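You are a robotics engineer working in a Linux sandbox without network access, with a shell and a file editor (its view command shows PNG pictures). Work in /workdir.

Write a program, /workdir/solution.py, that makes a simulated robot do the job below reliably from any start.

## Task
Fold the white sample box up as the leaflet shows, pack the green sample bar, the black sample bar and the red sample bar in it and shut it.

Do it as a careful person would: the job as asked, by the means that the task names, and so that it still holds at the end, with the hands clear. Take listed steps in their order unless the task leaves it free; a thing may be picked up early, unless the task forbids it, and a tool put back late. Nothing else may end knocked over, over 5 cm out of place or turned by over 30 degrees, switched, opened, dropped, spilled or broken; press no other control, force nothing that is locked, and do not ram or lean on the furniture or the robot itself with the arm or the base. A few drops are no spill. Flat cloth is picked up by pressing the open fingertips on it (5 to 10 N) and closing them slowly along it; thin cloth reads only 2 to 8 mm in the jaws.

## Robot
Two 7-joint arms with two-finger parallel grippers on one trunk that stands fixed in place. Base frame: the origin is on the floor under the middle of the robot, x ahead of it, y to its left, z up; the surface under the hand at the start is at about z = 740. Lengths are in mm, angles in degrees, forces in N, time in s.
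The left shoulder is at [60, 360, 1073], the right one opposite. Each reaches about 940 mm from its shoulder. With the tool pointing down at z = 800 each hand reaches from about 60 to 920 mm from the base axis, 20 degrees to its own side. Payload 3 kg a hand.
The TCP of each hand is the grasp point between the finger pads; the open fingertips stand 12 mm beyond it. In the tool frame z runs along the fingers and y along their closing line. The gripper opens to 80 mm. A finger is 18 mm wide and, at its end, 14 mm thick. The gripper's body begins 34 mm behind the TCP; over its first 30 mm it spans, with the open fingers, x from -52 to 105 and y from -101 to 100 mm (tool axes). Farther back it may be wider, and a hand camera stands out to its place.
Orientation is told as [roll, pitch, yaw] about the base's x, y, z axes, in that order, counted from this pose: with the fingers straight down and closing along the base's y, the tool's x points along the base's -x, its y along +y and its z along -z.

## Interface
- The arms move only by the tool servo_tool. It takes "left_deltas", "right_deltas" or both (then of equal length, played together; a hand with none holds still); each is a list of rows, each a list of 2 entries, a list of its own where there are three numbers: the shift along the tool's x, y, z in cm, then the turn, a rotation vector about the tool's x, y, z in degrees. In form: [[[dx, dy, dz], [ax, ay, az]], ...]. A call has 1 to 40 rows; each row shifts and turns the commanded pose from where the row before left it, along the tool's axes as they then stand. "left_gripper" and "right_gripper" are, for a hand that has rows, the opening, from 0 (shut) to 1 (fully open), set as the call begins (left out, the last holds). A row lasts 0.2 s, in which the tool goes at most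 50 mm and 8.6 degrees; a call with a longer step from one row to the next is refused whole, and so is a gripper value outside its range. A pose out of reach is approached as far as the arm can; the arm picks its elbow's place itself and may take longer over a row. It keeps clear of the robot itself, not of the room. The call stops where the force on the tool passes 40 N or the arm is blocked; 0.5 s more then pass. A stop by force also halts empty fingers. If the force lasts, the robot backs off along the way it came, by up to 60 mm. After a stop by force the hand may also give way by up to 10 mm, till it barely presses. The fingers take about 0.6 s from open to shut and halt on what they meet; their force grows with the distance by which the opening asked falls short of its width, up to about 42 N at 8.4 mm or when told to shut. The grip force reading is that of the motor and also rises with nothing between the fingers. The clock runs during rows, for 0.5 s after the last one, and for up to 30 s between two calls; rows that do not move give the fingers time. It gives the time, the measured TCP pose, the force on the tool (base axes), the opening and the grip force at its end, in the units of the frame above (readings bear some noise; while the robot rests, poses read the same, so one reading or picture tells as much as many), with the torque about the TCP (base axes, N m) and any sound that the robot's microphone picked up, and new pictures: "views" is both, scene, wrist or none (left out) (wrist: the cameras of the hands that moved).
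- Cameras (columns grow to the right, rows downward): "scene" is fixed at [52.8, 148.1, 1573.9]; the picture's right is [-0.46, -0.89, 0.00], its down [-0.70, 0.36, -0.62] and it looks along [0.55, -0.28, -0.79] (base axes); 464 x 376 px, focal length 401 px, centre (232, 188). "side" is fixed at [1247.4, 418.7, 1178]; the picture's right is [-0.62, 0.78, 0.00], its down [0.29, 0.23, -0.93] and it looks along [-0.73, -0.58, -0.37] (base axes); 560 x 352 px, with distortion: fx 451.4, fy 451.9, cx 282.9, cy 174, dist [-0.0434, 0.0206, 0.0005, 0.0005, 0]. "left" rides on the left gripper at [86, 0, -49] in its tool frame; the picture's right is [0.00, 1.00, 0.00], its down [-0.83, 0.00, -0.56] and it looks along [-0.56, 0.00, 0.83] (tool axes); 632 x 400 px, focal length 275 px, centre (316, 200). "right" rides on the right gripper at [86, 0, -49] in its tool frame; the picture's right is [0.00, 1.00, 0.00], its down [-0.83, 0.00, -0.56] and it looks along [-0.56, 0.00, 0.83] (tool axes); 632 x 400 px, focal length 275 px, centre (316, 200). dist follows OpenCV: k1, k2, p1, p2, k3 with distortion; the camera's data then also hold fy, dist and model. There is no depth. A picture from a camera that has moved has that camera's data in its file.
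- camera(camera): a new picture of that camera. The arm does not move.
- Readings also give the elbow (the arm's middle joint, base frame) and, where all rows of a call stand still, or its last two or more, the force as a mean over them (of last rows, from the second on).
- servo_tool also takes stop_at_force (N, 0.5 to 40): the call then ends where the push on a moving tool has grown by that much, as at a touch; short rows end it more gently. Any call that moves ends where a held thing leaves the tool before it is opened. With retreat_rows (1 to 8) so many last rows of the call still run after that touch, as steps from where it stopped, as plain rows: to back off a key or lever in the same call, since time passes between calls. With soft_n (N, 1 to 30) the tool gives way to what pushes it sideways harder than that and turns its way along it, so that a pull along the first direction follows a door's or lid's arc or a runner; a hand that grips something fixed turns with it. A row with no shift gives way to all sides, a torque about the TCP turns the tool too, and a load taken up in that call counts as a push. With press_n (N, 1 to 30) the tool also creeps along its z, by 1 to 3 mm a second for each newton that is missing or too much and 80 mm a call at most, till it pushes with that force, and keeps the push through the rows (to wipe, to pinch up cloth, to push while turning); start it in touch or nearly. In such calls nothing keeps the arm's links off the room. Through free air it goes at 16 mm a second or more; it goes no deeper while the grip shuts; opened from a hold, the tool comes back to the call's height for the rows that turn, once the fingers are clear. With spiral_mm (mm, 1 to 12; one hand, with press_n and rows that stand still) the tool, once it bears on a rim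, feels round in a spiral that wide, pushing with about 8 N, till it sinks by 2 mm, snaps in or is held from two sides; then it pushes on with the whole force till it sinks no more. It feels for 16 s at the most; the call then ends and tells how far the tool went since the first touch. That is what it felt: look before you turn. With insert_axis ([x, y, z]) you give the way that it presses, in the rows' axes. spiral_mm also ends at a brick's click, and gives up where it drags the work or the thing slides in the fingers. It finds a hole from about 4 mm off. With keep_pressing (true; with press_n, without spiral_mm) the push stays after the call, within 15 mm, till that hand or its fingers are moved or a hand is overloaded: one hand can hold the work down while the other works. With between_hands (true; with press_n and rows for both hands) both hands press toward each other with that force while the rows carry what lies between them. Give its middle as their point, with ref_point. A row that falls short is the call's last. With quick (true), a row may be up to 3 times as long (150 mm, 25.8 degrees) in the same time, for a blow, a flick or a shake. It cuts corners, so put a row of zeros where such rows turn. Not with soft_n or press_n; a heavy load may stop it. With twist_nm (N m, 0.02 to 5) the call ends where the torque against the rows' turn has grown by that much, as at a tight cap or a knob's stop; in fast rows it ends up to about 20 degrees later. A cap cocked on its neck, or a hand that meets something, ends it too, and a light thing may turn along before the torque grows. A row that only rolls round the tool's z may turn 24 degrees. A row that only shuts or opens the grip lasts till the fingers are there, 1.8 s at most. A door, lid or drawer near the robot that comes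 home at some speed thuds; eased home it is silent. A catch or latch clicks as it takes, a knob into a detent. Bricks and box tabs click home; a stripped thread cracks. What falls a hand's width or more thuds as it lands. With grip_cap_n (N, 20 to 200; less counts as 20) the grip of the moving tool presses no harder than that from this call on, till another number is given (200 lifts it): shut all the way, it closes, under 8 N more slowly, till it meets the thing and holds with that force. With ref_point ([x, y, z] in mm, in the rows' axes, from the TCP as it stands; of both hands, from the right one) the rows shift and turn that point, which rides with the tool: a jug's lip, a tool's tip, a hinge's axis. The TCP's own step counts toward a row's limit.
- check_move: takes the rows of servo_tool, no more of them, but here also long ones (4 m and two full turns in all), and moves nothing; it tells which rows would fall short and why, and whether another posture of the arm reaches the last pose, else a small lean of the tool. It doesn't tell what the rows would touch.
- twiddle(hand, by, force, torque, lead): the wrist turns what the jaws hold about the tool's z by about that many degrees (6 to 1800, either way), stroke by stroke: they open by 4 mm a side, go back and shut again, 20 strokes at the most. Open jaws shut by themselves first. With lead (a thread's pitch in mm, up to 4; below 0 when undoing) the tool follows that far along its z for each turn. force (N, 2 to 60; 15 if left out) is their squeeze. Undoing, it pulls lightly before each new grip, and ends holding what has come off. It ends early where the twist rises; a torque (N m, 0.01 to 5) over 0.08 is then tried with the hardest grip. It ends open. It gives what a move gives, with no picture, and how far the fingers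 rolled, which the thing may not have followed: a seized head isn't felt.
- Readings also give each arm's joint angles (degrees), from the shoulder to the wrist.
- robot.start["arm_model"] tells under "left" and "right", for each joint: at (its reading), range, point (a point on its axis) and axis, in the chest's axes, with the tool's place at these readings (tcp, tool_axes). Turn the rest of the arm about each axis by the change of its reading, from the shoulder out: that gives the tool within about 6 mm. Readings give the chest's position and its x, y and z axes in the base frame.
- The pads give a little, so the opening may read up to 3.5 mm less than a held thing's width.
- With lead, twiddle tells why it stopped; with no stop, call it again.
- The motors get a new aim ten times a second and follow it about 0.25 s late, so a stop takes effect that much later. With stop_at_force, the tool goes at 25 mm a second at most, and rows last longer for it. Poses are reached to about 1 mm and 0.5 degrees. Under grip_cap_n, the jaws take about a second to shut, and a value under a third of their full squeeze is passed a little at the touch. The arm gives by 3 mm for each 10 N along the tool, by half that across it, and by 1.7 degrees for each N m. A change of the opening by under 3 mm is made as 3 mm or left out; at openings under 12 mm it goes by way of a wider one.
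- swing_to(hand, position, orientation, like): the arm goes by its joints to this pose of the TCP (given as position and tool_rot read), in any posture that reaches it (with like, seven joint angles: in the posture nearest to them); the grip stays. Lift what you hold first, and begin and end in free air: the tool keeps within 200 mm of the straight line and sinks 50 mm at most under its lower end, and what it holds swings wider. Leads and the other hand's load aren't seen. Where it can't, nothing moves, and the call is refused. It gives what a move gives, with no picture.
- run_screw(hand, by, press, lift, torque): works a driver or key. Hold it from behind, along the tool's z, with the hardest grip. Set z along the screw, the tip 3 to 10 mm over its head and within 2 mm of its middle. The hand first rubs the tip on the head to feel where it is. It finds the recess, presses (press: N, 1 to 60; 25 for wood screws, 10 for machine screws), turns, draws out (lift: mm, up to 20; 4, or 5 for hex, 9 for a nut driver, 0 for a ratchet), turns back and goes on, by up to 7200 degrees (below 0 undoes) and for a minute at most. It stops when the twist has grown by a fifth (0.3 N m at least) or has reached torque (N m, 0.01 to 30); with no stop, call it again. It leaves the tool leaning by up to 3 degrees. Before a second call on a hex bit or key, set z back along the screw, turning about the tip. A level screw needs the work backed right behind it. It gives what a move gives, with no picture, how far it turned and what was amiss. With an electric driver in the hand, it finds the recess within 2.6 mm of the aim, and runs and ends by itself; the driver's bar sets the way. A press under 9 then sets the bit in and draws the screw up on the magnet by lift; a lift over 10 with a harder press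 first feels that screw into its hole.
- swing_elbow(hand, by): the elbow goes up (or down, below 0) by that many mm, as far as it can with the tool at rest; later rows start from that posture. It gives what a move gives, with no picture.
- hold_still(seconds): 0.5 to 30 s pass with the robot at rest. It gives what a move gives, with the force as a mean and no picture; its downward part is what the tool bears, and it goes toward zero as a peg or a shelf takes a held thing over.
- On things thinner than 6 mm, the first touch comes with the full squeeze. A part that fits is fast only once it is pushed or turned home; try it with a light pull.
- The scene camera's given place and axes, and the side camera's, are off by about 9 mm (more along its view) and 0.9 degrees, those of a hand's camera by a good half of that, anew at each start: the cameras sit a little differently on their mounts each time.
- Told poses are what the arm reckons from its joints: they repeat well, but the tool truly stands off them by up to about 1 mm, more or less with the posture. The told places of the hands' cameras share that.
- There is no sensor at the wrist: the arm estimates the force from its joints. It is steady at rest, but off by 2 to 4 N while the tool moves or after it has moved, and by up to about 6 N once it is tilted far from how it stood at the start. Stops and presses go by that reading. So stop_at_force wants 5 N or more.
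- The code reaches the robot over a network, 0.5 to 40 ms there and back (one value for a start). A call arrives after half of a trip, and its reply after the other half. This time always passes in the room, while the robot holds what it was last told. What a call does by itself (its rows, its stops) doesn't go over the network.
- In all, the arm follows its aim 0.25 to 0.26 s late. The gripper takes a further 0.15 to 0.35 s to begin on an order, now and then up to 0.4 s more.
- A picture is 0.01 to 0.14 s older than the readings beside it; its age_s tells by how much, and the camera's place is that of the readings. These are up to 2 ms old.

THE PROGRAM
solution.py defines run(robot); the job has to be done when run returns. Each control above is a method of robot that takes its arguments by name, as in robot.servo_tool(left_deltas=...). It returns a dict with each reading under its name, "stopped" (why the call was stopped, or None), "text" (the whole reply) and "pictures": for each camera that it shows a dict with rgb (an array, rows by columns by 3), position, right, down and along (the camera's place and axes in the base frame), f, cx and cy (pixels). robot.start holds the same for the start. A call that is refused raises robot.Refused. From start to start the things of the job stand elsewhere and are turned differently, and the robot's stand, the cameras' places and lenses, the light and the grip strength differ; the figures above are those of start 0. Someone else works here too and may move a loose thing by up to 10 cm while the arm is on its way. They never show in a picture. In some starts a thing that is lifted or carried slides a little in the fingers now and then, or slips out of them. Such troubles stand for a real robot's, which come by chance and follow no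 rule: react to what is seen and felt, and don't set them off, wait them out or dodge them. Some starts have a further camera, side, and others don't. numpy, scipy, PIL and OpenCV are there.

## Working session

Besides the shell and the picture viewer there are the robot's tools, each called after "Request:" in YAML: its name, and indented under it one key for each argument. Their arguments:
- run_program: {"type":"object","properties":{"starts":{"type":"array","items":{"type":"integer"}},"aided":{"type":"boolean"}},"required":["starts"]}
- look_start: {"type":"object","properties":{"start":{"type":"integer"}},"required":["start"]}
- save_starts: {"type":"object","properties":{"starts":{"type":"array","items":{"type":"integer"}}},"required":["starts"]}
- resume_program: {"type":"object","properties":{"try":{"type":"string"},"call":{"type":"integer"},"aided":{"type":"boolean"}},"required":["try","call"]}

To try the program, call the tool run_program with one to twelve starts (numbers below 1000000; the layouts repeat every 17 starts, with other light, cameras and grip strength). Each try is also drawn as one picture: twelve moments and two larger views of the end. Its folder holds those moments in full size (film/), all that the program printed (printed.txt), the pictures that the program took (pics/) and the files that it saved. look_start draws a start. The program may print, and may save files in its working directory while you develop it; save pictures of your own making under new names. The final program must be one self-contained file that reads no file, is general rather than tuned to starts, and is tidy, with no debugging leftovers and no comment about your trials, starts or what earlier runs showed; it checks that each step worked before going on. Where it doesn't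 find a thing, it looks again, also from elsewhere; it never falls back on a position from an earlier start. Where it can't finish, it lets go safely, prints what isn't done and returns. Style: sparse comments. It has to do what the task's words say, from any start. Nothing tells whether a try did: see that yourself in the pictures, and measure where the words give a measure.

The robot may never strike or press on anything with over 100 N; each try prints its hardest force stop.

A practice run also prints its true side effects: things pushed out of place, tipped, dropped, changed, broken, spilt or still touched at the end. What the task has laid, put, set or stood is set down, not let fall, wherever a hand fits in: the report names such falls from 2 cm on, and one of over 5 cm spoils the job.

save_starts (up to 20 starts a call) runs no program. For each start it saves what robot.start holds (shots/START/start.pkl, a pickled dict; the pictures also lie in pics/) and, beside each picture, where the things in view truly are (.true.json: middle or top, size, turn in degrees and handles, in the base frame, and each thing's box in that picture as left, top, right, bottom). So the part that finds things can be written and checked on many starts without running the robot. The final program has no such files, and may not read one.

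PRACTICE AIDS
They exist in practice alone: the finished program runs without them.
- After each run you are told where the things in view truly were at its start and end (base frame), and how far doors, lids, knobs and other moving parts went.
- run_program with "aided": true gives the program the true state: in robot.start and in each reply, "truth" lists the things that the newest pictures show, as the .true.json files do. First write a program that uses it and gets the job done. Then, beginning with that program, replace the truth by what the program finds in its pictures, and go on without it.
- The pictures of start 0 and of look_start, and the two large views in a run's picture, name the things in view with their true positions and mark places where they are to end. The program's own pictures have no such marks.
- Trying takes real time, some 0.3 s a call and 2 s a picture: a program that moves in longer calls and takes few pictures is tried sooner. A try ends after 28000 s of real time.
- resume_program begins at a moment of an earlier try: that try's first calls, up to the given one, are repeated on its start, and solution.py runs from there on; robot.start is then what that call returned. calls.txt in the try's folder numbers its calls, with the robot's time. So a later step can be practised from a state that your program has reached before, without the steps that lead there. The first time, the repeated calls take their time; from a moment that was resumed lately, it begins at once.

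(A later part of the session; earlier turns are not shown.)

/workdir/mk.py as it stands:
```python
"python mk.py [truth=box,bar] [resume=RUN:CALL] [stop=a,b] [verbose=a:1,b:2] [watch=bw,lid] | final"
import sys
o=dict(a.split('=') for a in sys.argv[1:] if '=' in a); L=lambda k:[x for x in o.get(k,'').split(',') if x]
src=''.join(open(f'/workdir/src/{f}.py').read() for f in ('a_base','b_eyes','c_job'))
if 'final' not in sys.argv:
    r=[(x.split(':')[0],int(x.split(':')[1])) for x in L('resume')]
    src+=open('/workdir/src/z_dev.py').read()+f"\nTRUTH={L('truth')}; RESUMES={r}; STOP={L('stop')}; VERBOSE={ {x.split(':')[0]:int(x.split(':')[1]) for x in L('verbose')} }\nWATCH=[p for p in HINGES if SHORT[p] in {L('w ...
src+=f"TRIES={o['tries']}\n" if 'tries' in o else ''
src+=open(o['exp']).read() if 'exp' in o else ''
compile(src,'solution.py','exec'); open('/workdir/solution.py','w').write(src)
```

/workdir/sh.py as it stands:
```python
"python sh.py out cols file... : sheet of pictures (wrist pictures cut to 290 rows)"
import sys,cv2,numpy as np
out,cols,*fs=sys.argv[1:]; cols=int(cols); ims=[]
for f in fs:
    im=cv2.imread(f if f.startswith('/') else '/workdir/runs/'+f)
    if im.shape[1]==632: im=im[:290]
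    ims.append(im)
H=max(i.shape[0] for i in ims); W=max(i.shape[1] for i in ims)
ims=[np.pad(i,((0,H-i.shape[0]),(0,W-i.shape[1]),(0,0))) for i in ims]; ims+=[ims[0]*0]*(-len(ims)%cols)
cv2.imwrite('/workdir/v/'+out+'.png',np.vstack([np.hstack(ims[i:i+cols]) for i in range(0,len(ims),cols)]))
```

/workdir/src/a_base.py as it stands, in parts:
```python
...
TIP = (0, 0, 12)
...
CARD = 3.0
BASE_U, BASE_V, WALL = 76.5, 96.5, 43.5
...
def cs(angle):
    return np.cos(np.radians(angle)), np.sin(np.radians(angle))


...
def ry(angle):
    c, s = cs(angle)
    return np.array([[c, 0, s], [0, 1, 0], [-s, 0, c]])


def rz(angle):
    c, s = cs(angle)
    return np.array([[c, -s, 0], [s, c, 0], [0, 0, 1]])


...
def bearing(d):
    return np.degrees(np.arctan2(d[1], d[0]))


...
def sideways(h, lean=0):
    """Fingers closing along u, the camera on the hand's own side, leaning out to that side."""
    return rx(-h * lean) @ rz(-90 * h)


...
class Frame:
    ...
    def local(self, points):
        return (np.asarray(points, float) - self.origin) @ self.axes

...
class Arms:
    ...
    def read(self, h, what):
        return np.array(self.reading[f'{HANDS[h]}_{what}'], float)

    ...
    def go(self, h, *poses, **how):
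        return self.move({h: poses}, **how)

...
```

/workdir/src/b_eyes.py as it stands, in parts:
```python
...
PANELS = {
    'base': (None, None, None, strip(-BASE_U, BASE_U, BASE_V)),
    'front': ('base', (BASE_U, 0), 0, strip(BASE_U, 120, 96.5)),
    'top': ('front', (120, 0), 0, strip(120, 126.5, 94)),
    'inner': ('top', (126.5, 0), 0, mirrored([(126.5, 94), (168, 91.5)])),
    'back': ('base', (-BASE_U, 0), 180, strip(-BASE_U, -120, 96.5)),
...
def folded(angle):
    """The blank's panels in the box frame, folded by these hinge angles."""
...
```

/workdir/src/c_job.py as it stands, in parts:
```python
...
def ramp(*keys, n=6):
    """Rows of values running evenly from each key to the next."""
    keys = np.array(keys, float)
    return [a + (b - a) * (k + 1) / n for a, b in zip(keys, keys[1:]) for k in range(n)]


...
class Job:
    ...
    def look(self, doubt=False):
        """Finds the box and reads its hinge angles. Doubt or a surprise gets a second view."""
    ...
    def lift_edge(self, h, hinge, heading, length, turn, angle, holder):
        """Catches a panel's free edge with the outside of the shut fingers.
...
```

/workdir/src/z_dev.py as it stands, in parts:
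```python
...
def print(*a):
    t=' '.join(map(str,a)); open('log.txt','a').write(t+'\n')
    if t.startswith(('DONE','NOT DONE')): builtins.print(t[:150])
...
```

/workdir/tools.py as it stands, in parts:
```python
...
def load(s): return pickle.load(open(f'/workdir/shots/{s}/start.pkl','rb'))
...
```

```bash
cd /workdir && for s in 100_start111 100_start117 099_start109; do grep -v "^     >" runs/$s/log.txt | grep -B1 "double wall" | head -1 | cut -c1-100; done; cat src/x_top.py; cat > src/x_lift.py <<'EOF'

def experiment(job,spy):
    job.look(); job.attempt=1; job.doing='rolling over the front wall'
    arms, at = job.arms, job.at_front
    edge = folded(job.angle)[list(PANELS).index('inner'), :, 1].mean(0)[::2] - (BASE_U, CARD / 2)
    start, turn = bearing(edge) if bearing(edge) > 6 else 0, rz(-42) @ ry(-12) @ sideways(-1, 17)
    job.lift_edge(1, (BASE_U, 24), 0, np.linalg.norm(edge), sideways(1), start, (-42, -4, turn, 22))
    print('aim',job.box.local(arms.aim[1][0]+arms.aim[1][1]@TIP))
    lift = [(cs(a), 82 - max(0, a - 25) * 0.2) for a in np.arange(start + 2, 72, 2.5)]
    P=[at(BASE_U + r * c, CARD / 2 + r * s - 2 * c, 0, -14) for (c, s), r in lift]
    spy.verbose=4
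    for i,j in ((0,2),(2,4),(4,6),(6,8),(8,11),(11,15),(15,20),(20,28)): arms.go(1,*P[i:j])
EOF
python mk.py resume=100_start111:132,100_start117:131,099_start109:133 watch=fw,wt,iw exp=src/x_lift.py
```

```text
134 328s in an ear 1 (506,2,2) fe-=81  
133 329s in an ear 1 (504,5,-2) fe-=82  
135 326s in an ear 1 (506,56,-0) s-=76 fe-=80  
def experiment(job,spy):
    arms=job.arms
    def wt():
        T={t['name']:t for t in spy.r.camera(camera='scene')['truth']}; spy.n+=1
        return [T.get('white sample box '+k,{}).get('now') for k in ('front wall','wall top','inner wall')]
    print('start',wt())
    for u,v,f in ((71,0,15),(66,0,15),(66,0,22),(66,55,22),(66,-55,22),(66,0,28)):
        arms.go(1,job.box.pose((u,v,80),rz(0)),job.box.pose((u,v,54),rz(0)),grip=0,step=20)
        arms.lean({1:-UP},f,8,26); a=wt(); F=arms.read(1,'ft_force'); z=job.box.local(arms.tip(1))[2]
        arms.go(1,arms.raised(1,70),step=8); arms.wait(3)
        print(u,v,f,F,round(z,1),a,wt())
```

```bash
cd /workdir && python mk.py resume=100_start111:134,100_start117:133,099_start109:135 watch=fw,wt,iw exp=src/x_lift.py; grep "^134 " runs/100_start111/calls.txt; grep "^133 " runs/100_start117/calls.txt; grep "^135 " runs/099_start109/calls.txt
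```

```text
134 328.0 s camera
133 329.1 s camera
135 326.2 s camera
```

Request:
resume_program:
  try: "100_start111"
  call: 134
  aided: true

```text
start 111: the program ran to its end; ended at 368 s after 42 calls; force stops 0; side effects: carton is still touched; picture: runs/101_start111/film.png
truly, at the start (base frame, mm): white sample box middle [578.0, -132.0, 741.0], turned 101.0 degrees; green sample bar middle [801.0, 40.0, 749.0], turned 77.0 degrees; white sample box inside top [576.0, -132.0, 743.0], turned 101.0 degrees; black sample bar middle [830.0, -33.0, 749.0], turned 86.0 degrees; red sample bar middle [820.0, -295.0, 749.0], turned 172.0 degrees; white sample box right front ear middle [653.0, 3.0, 741.0], turned to -0.0 degrees (shut 90.0, open 0.0); white sample box right side middle [555.0, -16.0, 741.0], turned to 0.0 degrees (shut 90.0, open 0.0); sample box leaflet middle [544.0, -394.0, 873.0], turned -172.0 degrees; white sample box right back ear middle [459.0, -36.0, 741.0], turned to 0.0 degrees (shut 90.0, open 0.0); white sample box left back ear middle [506.0, -267.0, 741.0], turned to 0.0 degrees (shut 90.0, open 0.0); white sample box front wall middle [674.0, -113.0, 741.0], turned to -0.0 degrees (shut 90.0, open 0.0); white sample box wall top middle [699.0, -108.0, 741.0], turned to -0.0 degrees (shut 90.0, open 0.0); white sample box inner wall middle [723.0, -103.0, 741.0], turned to 0.0 degrees (shut 90.0, open 0.0); white sample box left lid wing middle [409.0, -277.0, 741.0], turned to 0.0 degrees (shut 90.0, open 0.0); white sample box left side middle [602.0, -248.0, 741.0], turned to 0.0 degrees (shut 90.0, open 0.0); white sample box back wall middle [482.0, -151.0, 741.0], turned to -0.0 degrees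 (shut 90.0, open 0.0)
truly, at the end (base frame, mm): white sample box middle [504.0, 3.0, 741.0], turned 92.0 degrees; green sample bar middle [801.0, 40.0, 749.0], turned 77.0 degrees; white sample box inside top [503.0, 3.0, 743.0], turned 92.0 degrees; black sample bar middle [830.0, -33.0, 749.0], turned 86.0 degrees; red sample bar middle [820.0, -295.0, 749.0], turned 172.0 degrees; white sample box back wall middle [406.0, -1.0, 742.0], turned to 0.0 degrees (shut 90.0, open 0.0); white sample box left back ear middle [430.0, -78.0, 767.0], turned to 79.5 degrees (shut 90.0, open 0.0); white sample box wall top middle [627.0, 8.0, 742.0], turned to 10.1 degrees (shut 90.0, open 0.0); white sample box inner wall middle [651.0, 9.0, 746.0], turned to -1.3 degrees (shut 90.0, open 0.0); white sample box right front ear middle [578.0, 81.0, 768.0], turned to 81.3 degrees (shut 90.0, open 0.0); white sample box front wall middle [603.0, 7.0, 742.0], turned to 0.2 degrees (shut 90.0, open 0.0); white sample box right back ear middle [423.0, 77.0, 768.0], turned to 79.3 degrees (shut 90.0, open 0.0); white sample box left side middle [509.0, -98.0, 763.0], turned to 78.1 degrees (shut 90.0, open 0.0); white sample box right side middle [500.0, 104.0, 763.0], turned to 77.3 degrees (shut 90.0, open 0.0); white sample box left front ear middle [585.0, -68.0, 768.0], turned to 81.2 degrees (shut 90.0, open 0.0); white sample box lid middle [313.0, -5.0, 742.0], turned to -0.0 degrees (shut 90.0, open 0.0)
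truly, parts that move: white sample box right front ear turns from 90 (shut) to 0 (open) degrees: -0 at the start, -6.7 to 140.6 on the way, 81.3 at the end; white sample box right side turns from 90 (shut) to 0 (open) degrees: 0 at the start, -0.2 to 137.6 on the way, 77.3 at the end; white sample box right back ear turns from 90 (shut) to 0 (open) degrees: 0 at the start, -6.7 to 137.1 on the way, 79.3 at the end; white sample box left back ear turns from 90 (shut) to 0 (open) degrees: 0 at the start, -9.4 to 137 on the way, 79.5 at the end; white sample box front wall turns from 90 (shut) to 0 (open) degrees: -0 at the start, -0 to 15.8 on the way, 0.2 at the end; white sample box wall top turns from 90 (shut) to 0 (open) degrees: -0 at the start, -0.1 to 24.4 on the way, 10.1 at the end; white sample box inner wall turns from 90 (shut) to 0 (open) degrees: 0 at the start, -1.3 to 14 on the way, -1.3 at the end; white sample box left lid wing turns from 90 (shut) to 0 (open) degrees: 0 at the start, 0 to 0.1 on the way, 0.1 at the end
DONE 368
```

```bash
cd /workdir && grep -v "view\|straighten\|hold_down" runs/101_start111/log.txt | sed 's/\. / /g; s/\.\]/]/g; s/  */ /g' | cut -c1-140; ls runs/101_start111/pics | grep png | tr '\n' ' '
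```

```text
137 329s survey 0 (506,2,2) lf=3 s+=77 fe+=81 be+=79 s-=78 fe-=81 be-=80 
 > 143 lift_edge L[190 26 46] F[ 1 -1 -1] g0 R[-41 -5 6] F[-2 -4 20] g0
 > 144 lift_edge L[190 25 6] F[-1 0 0] g0 R[-41 -5 6] F[-2 -4 19] g0
 > 145 lift_edge L[191 25 0] F[-2 1 0] g0 R[-41 -4 6] F[-1 -4 19] g0
 > 146 lift_edge L[187 26 0] F[1 2 1] g0 R[-41 -4 6] F[-1 -4 19] g0
 > 147 lift_edge L[184 26 0] F[2 3 2] g0 R[-41 -4 6] F[-1 -4 19] g0
 > 148 lift_edge L[182 26 1] F[2 3 3] g0 R[-41 -4 6] F[-1 -4 20] g0
 > 149 lift_edge L[180 26 0] F[4 3 3] g0 R[-41 -4 6] F[-1 -4 20] g0
 > 150 lift_edge L[180 26 0] F[9 2 3] g0 R[-41 -4 6] F[-2 -4 20] g0
 > 151 lift_edge L[179 26 0] F[11 3 2] g0 R[-42 -4 6] F[-3 -4 20] g0
 > 152 lift_edge L[178 27 1] F[14 3 4] g0 R[-43 -4 6] F[-5 -4 20] g0
aim [170 24 -4]
 > 155 experiment L[177 27 8] F[7 4 0] g0 R[-43 -4 6] F[-4 -4 20] g0 fw=3 wt=2 iw=1 box[-2 0]
 > 158 experiment L[177 27 15] F[ 8 4 -1] g0 R[-43 -4 6] F[-4 -4 20] g0 fw=5 wt=4 iw=4 box[-2 0]
 > 161 experiment L[175 27 22] F[ 8 5 -0] g0 R[-43 -4 6] F[-4 -3 20] g0 fw=8 wt=6 iw=6 box[-2 0]
 > 164 experiment L[173 27 29] F[ 7 4 -0] g0 R[-43 -4 6] F[-5 -4 20] g0 fw=10 wt=9 iw=8 box[-2 0]
 > 167 experiment L[168 27 40] F[ 9 5 -1] g0 R[-43 -4 6] F[-6 -4 21] g0 fw=14 wt=13 iw=12 box[-2 0]
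 > 170 experiment L[159 27 50] F[ 6 5 -1] g0 R[-43 -4 6] F[-5 -4 20] g0 fw=16 wt=24 iw=14 box[-2 0]
 > 173 experiment L[142 25 59] F[-1 0 -1] g0 R[-43 -4 6] F[-5 -3 20] g0 fw=0 wt=10 iw=-1 box[-2 0]
 > 176 experiment L[118 25 70] F[-1 1 -0] g0 R[-43 -4 6] F[-4 -3 20] g0 fw=0 wt=10 iw=-1 box[-2 0]
DONE 368
167_right.png 169_left.png 170_right.png 189_scene.png 190_right.png 192_scene.png 193_right.png 195_scene.png 196_right.png 198_scene.png 199_right.png 201_scene.png 202_right.png 204_scene.png 205_right.png 207_scene.png 208_right.png 210_scene.png 211_right.png 
```

```bash
cd /workdir; python - <<'EOF'
s=open('src/x_lift.py').read()
s=s.replace("lift = [(cs(a), 82 - max(0, a - 25) * 0.2) for","lift = [(cs(a), 82 - max(0, a - 25) * 0.2, np.interp(a,(12,42),(0,18))) for").replace("- 2 * c, 0, -14) for (c, s), r in lift","- 2 * c, t, -14) for (c, s), r, t in lift")
open('src/x_lift.py','w').write(s)
EOF
python mk.py resume=100_start111:134,100_start117:133,099_start109:135 watch=fw,wt,iw exp=src/x_lift.py
```

```text
(no output)
```

Request:
resume_program:
  try: "100_start111"
  call: 134
  aided: true

```text
start 111: the program ran to its end; ended at 368 s after 42 calls; force stops 0; side effects: carton is still touched; picture: runs/102_start111/film.png
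truly, at the start (base frame, mm): white sample box middle [578.0, -132.0, 741.0], turned 101.0 degrees; green sample bar middle [801.0, 40.0, 749.0], turned 77.0 degrees; white sample box inside top [576.0, -132.0, 743.0], turned 101.0 degrees; black sample bar middle [830.0, -33.0, 749.0], turned 86.0 degrees; red sample bar middle [820.0, -295.0, 749.0], turned 172.0 degrees; white sample box right front ear middle [653.0, 3.0, 741.0], turned to -0.0 degrees (shut 90.0, open 0.0); white sample box right side middle [555.0, -16.0, 741.0], turned to 0.0 degrees (shut 90.0, open 0.0); sample box leaflet middle [544.0, -394.0, 873.0], turned -172.0 degrees; white sample box right back ear middle [459.0, -36.0, 741.0], turned to 0.0 degrees (shut 90.0, open 0.0); white sample box left back ear middle [506.0, -267.0, 741.0], turned to 0.0 degrees (shut 90.0, open 0.0); white sample box front wall middle [674.0, -113.0, 741.0], turned to -0.0 degrees (shut 90.0, open 0.0); white sample box wall top middle [699.0, -108.0, 741.0], turned to -0.0 degrees (shut 90.0, open 0.0); white sample box inner wall middle [723.0, -103.0, 741.0], turned to 0.0 degrees (shut 90.0, open 0.0); white sample box left lid wing middle [409.0, -277.0, 741.0], turned to 0.0 degrees (shut 90.0, open 0.0); white sample box left side middle [602.0, -248.0, 741.0], turned to 0.0 degrees (shut 90.0, open 0.0); white sample box back wall middle [482.0, -151.0, 741.0], turned to -0.0 degrees (shut 90.0, open 0.0)
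truly, at the end (base frame, mm): white sample box middle [504.0, 4.0, 741.0], turned 92.0 degrees; green sample bar middle [801.0, 40.0, 749.0], turned 77.0 degrees; white sample box inside top [502.0, 4.0, 743.0], turned 92.0 degrees; black sample bar middle [830.0, -33.0, 749.0], turned 86.0 degrees; red sample bar middle [820.0, -295.0, 749.0], turned 172.0 degrees; white sample box back wall middle [406.0, 0.0, 742.0], turned to 0.0 degrees (shut 90.0, open 0.0); white sample box inner wall middle [651.0, 10.0, 747.0], turned to -1.3 degrees (shut 90.0, open 0.0); white sample box wall top middle [627.0, 9.0, 743.0], turned to 10.9 degrees (shut 90.0, open 0.0); white sample box left back ear middle [430.0, -77.0, 767.0], turned to 79.5 degrees (shut 90.0, open 0.0); white sample box front wall middle [602.0, 8.0, 742.0], turned to 0.7 degrees (shut 90.0, open 0.0); white sample box right front ear middle [578.0, 82.0, 768.0], turned to 81.3 degrees (shut 90.0, open 0.0); white sample box right back ear middle [423.0, 78.0, 768.0], turned to 79.3 degrees (shut 90.0, open 0.0); white sample box left side middle [508.0, -97.0, 763.0], turned to 78.1 degrees (shut 90.0, open 0.0); white sample box right side middle [500.0, 105.0, 763.0], turned to 77.3 degrees (shut 90.0, open 0.0); white sample box left front ear middle [584.0, -68.0, 768.0], turned to 81.2 degrees (shut 90.0, open 0.0); white sample box lid middle [313.0, -4.0, 742.0], turned to -0.0 degrees (shut 90.0, open 0.0)
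truly, parts that move: white sample box right front ear turns from 90 (shut) to 0 (open) degrees: -0 at the start, -0 to 81.4 on the way, 81.3 at the end; white sample box right side turns from 90 (shut) to 0 (open) degrees: 0 at the start, 0 to 77.3 on the way, 77.3 at the end; white sample box right back ear turns from 90 (shut) to 0 (open) degrees: 0 at the start, 0 to 79.3 on the way, 79.3 at the end; white sample box left back ear turns from 90 (shut) to 0 (open) degrees: 0 at the start, 0 to 79.5 on the way, 79.5 at the end; white sample box front wall turns from 90 (shut) to 0 (open) degrees: -0 at the start, -0 to 16.5 on the way, 0.7 at the end; white sample box wall top turns from 90 (shut) to 0 (open) degrees: -0 at the start, -0.1 to 23 on the way, 10.9 at the end; white sample box inner wall turns from 90 (shut) to 0 (open) degrees: 0 at the start, -1.3 to 14.1 on the way, -1.3 at the end; white sample box left lid wing turns from 90 (shut) to 0 (open) degrees: 0 at the start, 0 to 0.1 on the way, 0.1 at the end
DONE 368
```

```bash
cd /workdir && grep "experiment\|aim" runs/102_start111/log.txt | sed 's/\. / /g; s/\.\]/]/g; s/  */ /g' | cut -c1-140
```

```text
aim [172 24 -3]
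 > 155 experiment L[177 28 8] F[ 8 3 -1] g0 R[-43 -4 6] F[-2 -4 20] g0 fw=3 wt=2 iw=1 box[-2 1]
 > 158 experiment L[176 28 15] F[ 9 4 -1] g0 R[-43 -4 6] F[-3 -4 20] g0 fw=5 wt=4 iw=4 box[-2 1]
 > 161 experiment L[175 28 22] F[ 8 6 -0] g0 R[-43 -4 6] F[-3 -3 20] g0 fw=7 wt=7 iw=6 box[-2 1]
 > 164 experiment L[172 28 28] F[6 4 1] g0 R[-43 -4 6] F[-3 -4 20] g0 fw=10 wt=10 iw=8 box[-2 1]
 > 167 experiment L[168 27 37] F[8 6 0] g0 R[-43 -4 6] F[-3 -4 20] g0 fw=13 wt=13 iw=12 box[-2 1]
 > 170 experiment L[158 27 47] F[6 6 0] g0 R[-43 -4 6] F[-4 -4 20] g0 fw=16 wt=23 iw=14 box[-2 1]
 > 173 experiment L[142 26 56] F[-2 0 -2] g0 R[-43 -4 6] F[-3 -3 20] g0 fw=1 wt=11 iw=-1 box[-2 1]
 > 176 experiment L[117 26 66] F[-1 1 -0] g0 R[-43 -4 6] F[-3 -3 20] g0 fw=1 wt=11 iw=-1 box[-2 1]
```

```bash
cd /workdir && python - <<'EOF'
s=open('src/x_lift.py').read()
i=s.index("    lift = ["); j=s.index("    spy.verbose")
s=s[:i]+"""    keys = (158.5, 2.5, 0), (157, 17, 0), (152, 31, 6), (140, 43, 15), (128, 52, 18), (115, 59, 18), (102, 66, 15)
    first = max(2.5, CARD / 2 + 82 * cs(start)[1])
    P=[at(u, max(z, first), t, -14) for u, z, t in [keys[0]] + ramp(*keys, n=4)]
"""+s[j:].replace("((0,2),(2,4),(4,6),(6,8),(8,11),(11,15),(15,20),(20,28))","((0,5),(5,9),(9,13),(13,15),(15,17),(17,21),(21,25))")+"""    arms.go(1, at(86, 70, 12, -37), grip=46, rest=3)
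    for key in ((68, 71, 20), (54, 69, 27), (42, 68, 33)): arms.go(1, at(*key, -37), guard=25)
"""
open('src/x_lift.py','w').write(s)
EOF
python mk.py resume=100_start111:134,100_start117:133,099_start109:135 watch=fw,wt,iw,fe+ exp=src/x_lift.py
```

```text
(no output)
```

Request:
resume_program:
  try: "100_start111"
  call: 134
  aided: true

```text
start 111: the program ran to its end; ended at 374 s after 51 calls; force stops 0; side effects: carton is still touched; picture: runs/103_start111/film.png
truly, at the start (base frame, mm): white sample box middle [578.0, -132.0, 741.0], turned 101.0 degrees; green sample bar middle [801.0, 40.0, 749.0], turned 77.0 degrees; white sample box inside top [576.0, -132.0, 743.0], turned 101.0 degrees; black sample bar middle [830.0, -33.0, 749.0], turned 86.0 degrees; red sample bar middle [820.0, -295.0, 749.0], turned 172.0 degrees; white sample box right front ear middle [653.0, 3.0, 741.0], turned to -0.0 degrees (shut 90.0, open 0.0); white sample box right side middle [555.0, -16.0, 741.0], turned to 0.0 degrees (shut 90.0, open 0.0); sample box leaflet middle [544.0, -394.0, 873.0], turned -172.0 degrees; white sample box right back ear middle [459.0, -36.0, 741.0], turned to 0.0 degrees (shut 90.0, open 0.0); white sample box left back ear middle [506.0, -267.0, 741.0], turned to 0.0 degrees (shut 90.0, open 0.0); white sample box front wall middle [674.0, -113.0, 741.0], turned to -0.0 degrees (shut 90.0, open 0.0); white sample box wall top middle [699.0, -108.0, 741.0], turned to -0.0 degrees (shut 90.0, open 0.0); white sample box inner wall middle [723.0, -103.0, 741.0], turned to 0.0 degrees (shut 90.0, open 0.0); white sample box left lid wing middle [409.0, -277.0, 741.0], turned to 0.0 degrees (shut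 90.0, open 0.0); white sample box left side middle [602.0, -248.0, 741.0], turned to 0.0 degrees (shut 90.0, open 0.0); white sample box back wall middle [482.0, -151.0, 741.0], turned to -0.0 degrees (shut 90.0, open 0.0)
truly, at the end (base frame, mm): white sample box middle [505.0, 4.0, 741.0], turned 92.0 degrees; green sample bar middle [801.0, 40.0, 749.0], turned 77.0 degrees; white sample box inside top [503.0, 4.0, 743.0], turned 92.0 degrees; black sample bar middle [830.0, -33.0, 749.0], turned 86.0 degrees; red sample bar middle [820.0, -295.0, 749.0], turned 172.0 degrees; white sample box back wall middle [407.0, 0.0, 741.0], turned to 0.0 degrees (shut 90.0, open 0.0); white sample box right front ear middle [579.0, 82.0, 768.0], turned to 81.3 degrees (shut 90.0, open 0.0); white sample box front wall middle [603.0, 8.0, 741.0], turned to -0.0 degrees (shut 90.0, open 0.0); white sample box wall top middle [628.0, 9.0, 743.0], turned to 17.4 degrees (shut 90.0, open 0.0); white sample box left back ear middle [431.0, -77.0, 767.0], turned to 79.5 degrees (shut 90.0, open 0.0); white sample box inner wall middle [651.0, 10.0, 749.0], turned to -1.3 degrees (shut 90.0, open 0.0); white sample box right back ear middle [424.0, 78.0, 768.0], turned to 79.3 degrees (shut 90.0, open 0.0); white sample box left front ear middle [585.0, -67.0, 768.0], turned to 81.2 degrees (shut 90.0, open 0.0); white sample box left side middle [509.0, -97.0, 763.0], turned to 78.1 degrees (shut 90.0, open 0.0); white sample box right side middle [501.0, 105.0, 763.0], turned to 77.3 degrees (shut 90.0, open 0.0); white sample box lid middle [314.0, -4.0, 741.0], turned to -0.0 degrees (shut 90.0, open 0.0)
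truly, parts that move: white sample box right front ear turns from 90 (shut) to 0 (open) degrees: -0 at the start, -0 to 81.4 on the way, 81.3 at the end; white sample box right side turns from 90 (shut) to 0 (open) degrees: 0 at the start, 0 to 77.3 on the way, 77.3 at the end; white sample box right back ear turns from 90 (shut) to 0 (open) degrees: 0 at the start, 0 to 79.3 on the way, 79.3 at the end; white sample box left back ear turns from 90 (shut) to 0 (open) degrees: 0 at the start, 0 to 79.5 on the way, 79.5 at the end; white sample box front wall turns from 90 (shut) to 0 (open) degrees: -0 at the start, -0 to 10.6 on the way, -0 at the end; white sample box wall top turns from 90 (shut) to 0 (open) degrees: -0 at the start, -0.1 to 44.3 on the way, 17.4 at the end; white sample box inner wall turns from 90 (shut) to 0 (open) degrees: 0 at the start, -1.3 to 14.7 on the way, -1.3 at the end; white sample box left lid wing turns from 90 (shut) to 0 (open) degrees: 0 at the start, 0 to 0.1 on the way, 0.1 at the end
DONE 374
```

```bash
cd /workdir && grep "experiment\|aim" runs/103_start111/log.txt | sed 's/\. / /g; s/\.\]/]/g; s/  */ /g; s/ R\[[^g]*g[0-9]*//' | cut -c1-140
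```

```text
aim [172 24 -2]
 > 155 experiment L[176 27 18] F[8 3 0] g0 fw=6 wt=5 iw=5 fe+=81 box[-1 1]
 > 158 experiment L[171 27 31] F[ 7 -1 0] g0 fw=11 wt=11 iw=10 fe+=81 box[-1 1]
 > 161 experiment L[159 27 42] F[7 4 1] g0 fw=8 wt=32 iw=15 fe+=81 box[-1 1]
 > 164 experiment L[152 27 45] F[4 4 2] g0 fw=7 wt=44 iw=15 fe+=81 box[-1 1]
 > 167 experiment L[143 25 48] F[-2 1 -1] g0 fw=-0 wt=17 iw=-1 fe+=81 box[-1 1]
 > 170 experiment L[131 26 55] F[-2 1 -1] g0 fw=-0 wt=17 iw=-1 fe+=81 box[-1 1]
 > 173 experiment L[118 25 63] F[-1 -0 -0] g0 fw=-0 wt=17 iw=-1 fe+=81 box[-1 1]
 > 176 experiment L[124 25 62] F[-2 1 1] g46 fw=-0 wt=17 iw=-1 fe+=81 box[-1 1]
 > 179 experiment L[105 25 58] F[-2 2 -0] g46 fw=-0 wt=17 iw=-1 fe+=81 box[-1 1]
 > 182 experiment L[89 25 52] F[-5 1 -0] g46 fw=-0 wt=17 iw=-1 fe+=81 box[-1 1]
 > 185 experiment L[74 25 48] F[-3 1 2] g46 fw=-0 wt=17 iw=-1 fe+=81 box[-1 1]
```

```bash
cd /workdir; python - <<'EOF'
import pickle
S=pickle.load(open('runs/100_start113/shots.pkl','rb')); last=None
for c,h,d,T in S:
    t=T.get('sample box leaflet')
    if t: print(c,t['centre'],t['yaw'],t.get('tilt'),end=' | ')
print(t if t else '')
EOF
grep -n "def find_leaflets" -A32 src/b_eyes.py; python sh.py lf113 2 runs/100_start113/pics/434_left.png runs/100_start113/pics/435_right.png runs/100_start113/pics/439_right.png runs/100_start113/pics/484_right.png
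```

```text
3 [573.0, -371.0, 873.0] -170.0 0 | 4 [573.0, -371.0, 873.0] -170.0 0 | 6 [573.0, -371.0, 873.0] -170.0 0 | 7 [573.0, -371.0, 873.0] -170.0 0 | 11 [573.0, -371.0, 873.0] -170.0 0 | 12 [573.0, -371.0, 873.0] -170.0 0 | 14 [573.0, -371.0, 873.0] -170.0 0 | 15 [573.0, -371.0, 873.0] -170.0 0 | 17 [573.0, -371.0, 873.0] -170.0 0 | 18 [573.0, -371.0, 873.0] -170.0 0 | 315 [573.0, -371.0, 873.0] -170.0 0 | 316 [573.0, -371.0, 873.0] -170.0 0 | 388 [573.0, -371.0, 873.0] -170.0 0 | 402 [573.0, -371.0, 873.0] -170.0 0 | 413 [573.0, -371.0, 873.0] -170.0 0 | 435 [574.0, -373.0, 873.0] -171.0 0 | 448 [578.0, -385.0, 873.0] -173.0 0 | 459 [489.0, -402.0, 873.0] -165.0 0 | 469 [489.0, -402.0, 873.0] -165.0 0 | 
504:    def find_leaflets(pictures):
505-        """The leaflets on either side of the bars; each frame lies under the middle of one's lower edge."""
506-        leaflets = []
507-        for end, xs in ((1, range(600, 900, 6)), (-1, range(800, 1100, 6))):
508-            page = [(x, 9) for x in range(-120, 0, 14)] + [(-7, z) for z in (20, 35, 50, 70, 90)]
509-            table = [(x, 10) for x in range(-120, 20, 14)] + [(14, y) for y in (0, -10, -20)]
510-            terms = [(np.array([(end * x, -0.58 * z, z + 3) for x, z in page]), lambda picture: picture.card),
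511-                     (np.array([(end * x, y, 0) for x, y in table]), lambda picture: -picture.card)]
512-            corner = search(pictures, terms, grid(xs, range(-560, -150, 6)), range(-20, 21, 4))[0]
513-            values, share = refine(pictures, lambda p: Frame(*p).world(LEAFLET), PAGE_RIM,
514-                                   (*corner.world((-211 * end, 0, 0))[:2], corner.yaw), vec(9, 9, 3), (6, 3, 2))
515-            if share > 0.3:
516-                leaflets.append(Frame(*values))
517-        return leaflets
518-
519-    @staticmethod
520-    def find_bar(pictures, name, places, known):
521-        """The bar of this colour, where it was known to be or at one of the places, or None."""
522-        fits = [(0.5, None)]
523-        if known is not None:
524-            rating, bar = BarFit(pictures, name, known).best(known)
525-            unmoved = bar is not None and np.linalg.norm(bar.xy - known.xy) < 8
526-            if unmoved and rating > 0.5:
527-                return bar
528-            fits.append((rating + 0.1 * unmoved, bar))
529-        height = np.full(len(places), TABLE + BAR[2])
530-        places = places[np.max([p.pick(p.marble[name], p.project(np.c_[places, height])) for p in pictures], 0) > 0.5]
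531-        top = np.c_[grid((-38, -30, -10, 10, 30, 38), (-15, 0, 15)), np.full(18, BAR[2])]
532-        ring = np.c_[np.r_[grid((-30, 0, 30), (-33, 33)), grid((-56, 56), (-10, 10))], np.full(10, 12)]
533-        terms = [(top, lambda p: p.marble[name] - p.wood), (ring, lambda p: -0.6 * p.marble[name])]
534-        guesses = [Bar(*frame.xy, frame.yaw) for frame in search(pictures, terms, places, range(0, 180, 10))]
535-        fits += [BarFit(pictures, name, guess).best(guess) for guess in guesses]
536-        return max(fits, key=lambda fit: fit[0])[1][ WARN:0@0.013] global loadsave.cpp:275 findDecoder imread_('/workdir/runs/runs/100_start113/pics/434_left.png'): can't open/read file: check file path/integrity
Traceback (most recent call last):
  File "/workdir/sh.py", line 6, in <module>
    if im.shape[1]==632: im=im[:290]
       ^^^^^^^^
AttributeError: 'NoneType' object has no attribute 'shape'
```

View /workdir/v/lf113.png

```text
The path /workdir/v/lf113.png does not exist. Please provide a valid path.
```

```bash
cd /workdir && cat src/a_base.py
```

```text
"""Folds the white sample box, packs the three sample bars in it and shuts it.

Hands are +1 (left) and -1 (right). The box frame stands on the table under the middle of the
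base, with u toward the front wall, v to the left and z up. Lengths are in mm, angles in degrees.
"""
import re

import cv2
import numpy as np
from scipy.optimize import least_squares
from scipy.spatial.transform import Rotation

HANDS = {1: 'left', -1: 'right'}
TABLE = 740.0
REACH = 780
DOWN = np.diag([-1.0, 1.0, -1.0])
UP = np.array([0.0, 0.0, 1.0])
TIP = (0, 0, 12)
HAND = np.array([(x, y, z) for x in (-22, 22) for y in np.linspace(-102, 102, 7) for z in (-34, -110)]
                + [(x, y, z) for x in (-52, 70, 112) for y in (-20, 20) for z in (-45, -88)])  # body and camera

CARD = 3.0
BASE_U, BASE_V, WALL = 76.5, 96.5, 43.5
LID, LID_V, WING, FLAP = 142.5, 92.0, 35.5, 36.0
BAR = np.array([85.0, 40.0, 18.0])
LOCKED = {'front': 89.5, 'top': 81, 'inner': 98, ('side', 1): 89, ('side', -1): 89,
          ('ear', 1, 1): 90, ('ear', -1, 1): 90}
SLOTS = {'green': 41, 'black': -41, 'red': 0}


class Blocked(Exception):
    """A move did not go as planned; the step is tried again after a new look."""


class Stuck(Exception):
    """The job cannot be finished."""


def vec(*values):
    return np.array(values, float)


def cs(angle):
    return np.cos(np.radians(angle)), np.sin(np.radians(angle))


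def rx(angle):
    c, s = cs(angle)
    return np.array([[1, 0, 0], [0, c, -s], [0, s, c]])


def ry(angle):
    c, s = cs(angle)
    return np.array([[c, 0, s], [0, 1, 0], [-s, 0, c]])


def rz(angle):
    c, s = cs(angle)
    return np.array([[c, -s, 0], [s, c, 0], [0, 0, 1]])


def about(rotvec):
    return Rotation.from_rotvec(rotvec, degrees=True).as_matrix()


def rotvec_of(matrix):
    return Rotation.from_matrix(matrix).as_rotvec(degrees=True)


def bearing(d):
    return np.degrees(np.arctan2(d[1], d[0]))


def wrap(angle, period=360):
    return (angle + period / 2) % period - period / 2


def sideways(h, lean=0):
    """Fingers closing along u, the camera on the hand's own side, leaning out to that side."""
    return rx(-h * lean) @ rz(-90 * h)


def shoulder(h):
    return vec(60, 360 * h)


class Frame:
    def __init__(self, x=0.0, y=0.0, yaw=0.0, z=0.0):
        self.xy, self.yaw, self.z = vec(x, y), yaw, z
        self.origin, self.axes = vec(x, y, TABLE + z), rz(yaw)

    def world(self, points):
        return self.origin + np.asarray(points, float) @ self.axes.T

    def local(self, points):
        return (np.asarray(points, float) - self.origin) @ self.axes

    def pose(self, point, turn=np.eye(3), at=TIP):
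        """The TCP pose that puts the tool's point `at` on `point`, turned from straight down."""
        axes = self.axes @ turn @ DOWN
        return self.world(point) - axes @ vec(*at), axes

    def toward(self, other, t):
        return Frame(*(self.xy + (other.xy - self.xy) * t), self.yaw + wrap(other.yaw - self.yaw) * t)


ROOM = Frame()


def shifted(pose, by):
    return pose[0] + by, pose[1]


class Arms:
    """Turns poses into servo rows and keeps track of where each hand has been sent."""

    def __init__(self, robot):
        self.robot = robot
        self.reading = robot.start
        self.clicks = 0
        self.sync()

    def take(self, reply):
        self.reading = reply
        self.clicks += sum(line.count('click') for line in reply['text'].splitlines() if 'heard' in line)

    def read(self, h, what):
        return np.array(self.reading[f'{HANDS[h]}_{what}'], float)

    def pose(self, h):
        turn = Rotation.from_euler('xyz', self.read(h, 'tool_rot'), degrees=True)
        return self.read(h, 'position'), turn.as_matrix() @ DOWN

    def tip(self, h):
        position, axes = self.pose(h)
        return position + axes @ TIP

    def sync(self):
        self.aim = {h: self.pose(h) for h in HANDS}

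    @staticmethod
    def yaw_and_lean(h, axes):
        """Splits an orientation into a yaw within the wrist's range and the lean left over."""
        _, _, z, w = Rotation.from_matrix(axes @ DOWN).as_quat()
        yaw = wrap(2 * bearing((w, z)) + 65 * h) - 65 * h
        return yaw, rotvec_of(axes @ DOWN @ rz(-yaw))

    def between(self, h, a, b, t):
        (yaw_a, lean_a), (yaw_b, lean_b) = self.yaw_and_lean(h, a[1]), self.yaw_and_lean(h, b[1])
        turn = about(lean_a + (lean_b - lean_a) * t) @ rz(yaw_a + (yaw_b - yaw_a) * t)
        return a[0] + (b[0] - a[0]) * t, turn @ DOWN

    def rows_needed(self, h, a, b, step):
        (yaw_a, lean_a), (yaw_b, lean_b) = self.yaw_and_lean(h, a[1]), self.yaw_and_lean(h, b[1])
        turn = abs(yaw_b - yaw_a) + np.linalg.norm(lean_b - lean_a)
        return int(np.ceil(max(np.linalg.norm(b[0] - a[0]) / step, turn / 8, 0.5)))

    def move(self, ways, step=40, grip=None, rest=0, guard=None, feel=None, carry=False):
        """Takes each hand through its poses, in step with the other.

        A push of more than `guard` newtons raises Blocked; one of `feel` ends the move and
        returns True. Card that slips out of loose fingers matters only with `carry`.
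        """
        aims = dict(self.aim)
        paths = {h: [aims[h]] for h in ways}
        for i in range(max(map(len, ways.values()))):
            legs = {h: (paths[h][-1], way[min(i, len(way) - 1)]) for h, way in ways.items()}
            n = max(self.rows_needed(h, *leg, step) for h, leg in legs.items())
            for h, leg in legs.items():
                paths[h] += [self.between(h, *leg, (k + 1) / n) for k in range(n)]
        for path in paths.values():
            path += path[-1:] * rest
        for i in range(0, len(path) - 1, 40):
            stop = self.servo({h: p[i:i + 41] for h, p in paths.items()}, grip, guard or feel)
            slipped = re.search(r'row (\d+).*left the tool', stop)
            if slipped and not carry:
                rest_of = {h: paths[h][i + int(slipped[1]):] if h in paths else [aims[h]] for h in HANDS}
                return self.move(rest_of, step, guard=guard, feel=feel)
            if stop and feel and not slipped:
                return True
            if stop:
                raise Blocked(stop)
        return False

    def servo(self, paths, grip, limit):
        order = {'stop_at_force': limit} if limit else {}
        for h, path in paths.items():
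            order[f'{HANDS[h]}_deltas'] = [[((q - p) @ a / 10).tolist(), rotvec_of(a.T @ b).tolist()]
                                           for (p, a), (q, b) in zip(path, path[1:])]
            if grip is not None:
                order[f'{HANDS[h]}_gripper'] = grip / 80
        self.take(self.robot.servo_tool(**order))
        self.aim.update({h: path[-1] for h, path in paths.items()})
        if self.reading['stopped']:
            self.sync()
        elif 'out of reach' in self.reading['text']:
            self.sync()
            raise Blocked('out of reach')
        return self.reading['stopped'] or ''

    def go(self, h, *poses, **how):
        return self.move({h: poses}, **how)

    def grip(self, h, width, rest=4):
        self.go(h, self.aim[h], grip=width, rest=rest)
        return float(self.read(h, 'grip_width'))

    def wait(self, seconds):
        self.take(self.robot.hold_still(seconds=seconds))

    def lean(self, directions, force, first, limit):
        """Slowly advances each hand till it pushes with `force`. Returns how far they went, or None."""
        start = {h: (self.aim[h], self.read(h, 'ft_force')) for h in directions}
        gone = dict.fromkeys(directions, float(first))
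        while max(gone.values()) <= limit:
            self.move({h: [shifted(start[h][0], d * gone[h])] for h, d in directions.items()}, step=1.7, rest=2)
            push = {h: (start[h][1] - self.read(h, 'ft_force')) @ d for h, d in directions.items()}
            weak = [h for h in directions if push[h] < force - 2.5]
            if not weak:
                return max(gone.values())
            for h in weak:
                gone[h] += 2.5 if push[h] < 4 else np.clip((force - push[h]) / 3, 1, 4)
        return None

    def raised(self, h, height):
        position, axes = self.aim[h]
        return shifted((position, axes), UP * max(0, TABLE + height - (position + axes @ TIP)[2]))

    def straighten(self, h, pose):
        """Swings an arm to the pose with its elbow up, if it has fallen short or its elbow has wandered."""
        position, axes = pose
        heading = bearing((position - axes[:, 2] * 207)[:2] - shoulder(h))
        like = vec(-h * heading, 25, 0, 115, 0, 45, h * (self.yaw_and_lean(h, axes)[0] - heading))
        if (np.abs(self.read(h, 'joint angles') - like)[[0, 2, 4]].max() > 15
                or np.linalg.norm(self.read(h, 'position') - position) > 15):
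            orientation = Rotation.from_matrix(axes @ DOWN).as_euler('xyz', degrees=True)
            try:
                self.take(self.robot.swing_to(hand=HANDS[h], position=position.tolist(),
                                              orientation=orientation.tolist(), like=like.tolist()))
            except self.robot.Refused:
                self.take(self.robot.swing_elbow(hand=HANDS[h], by=250))
```

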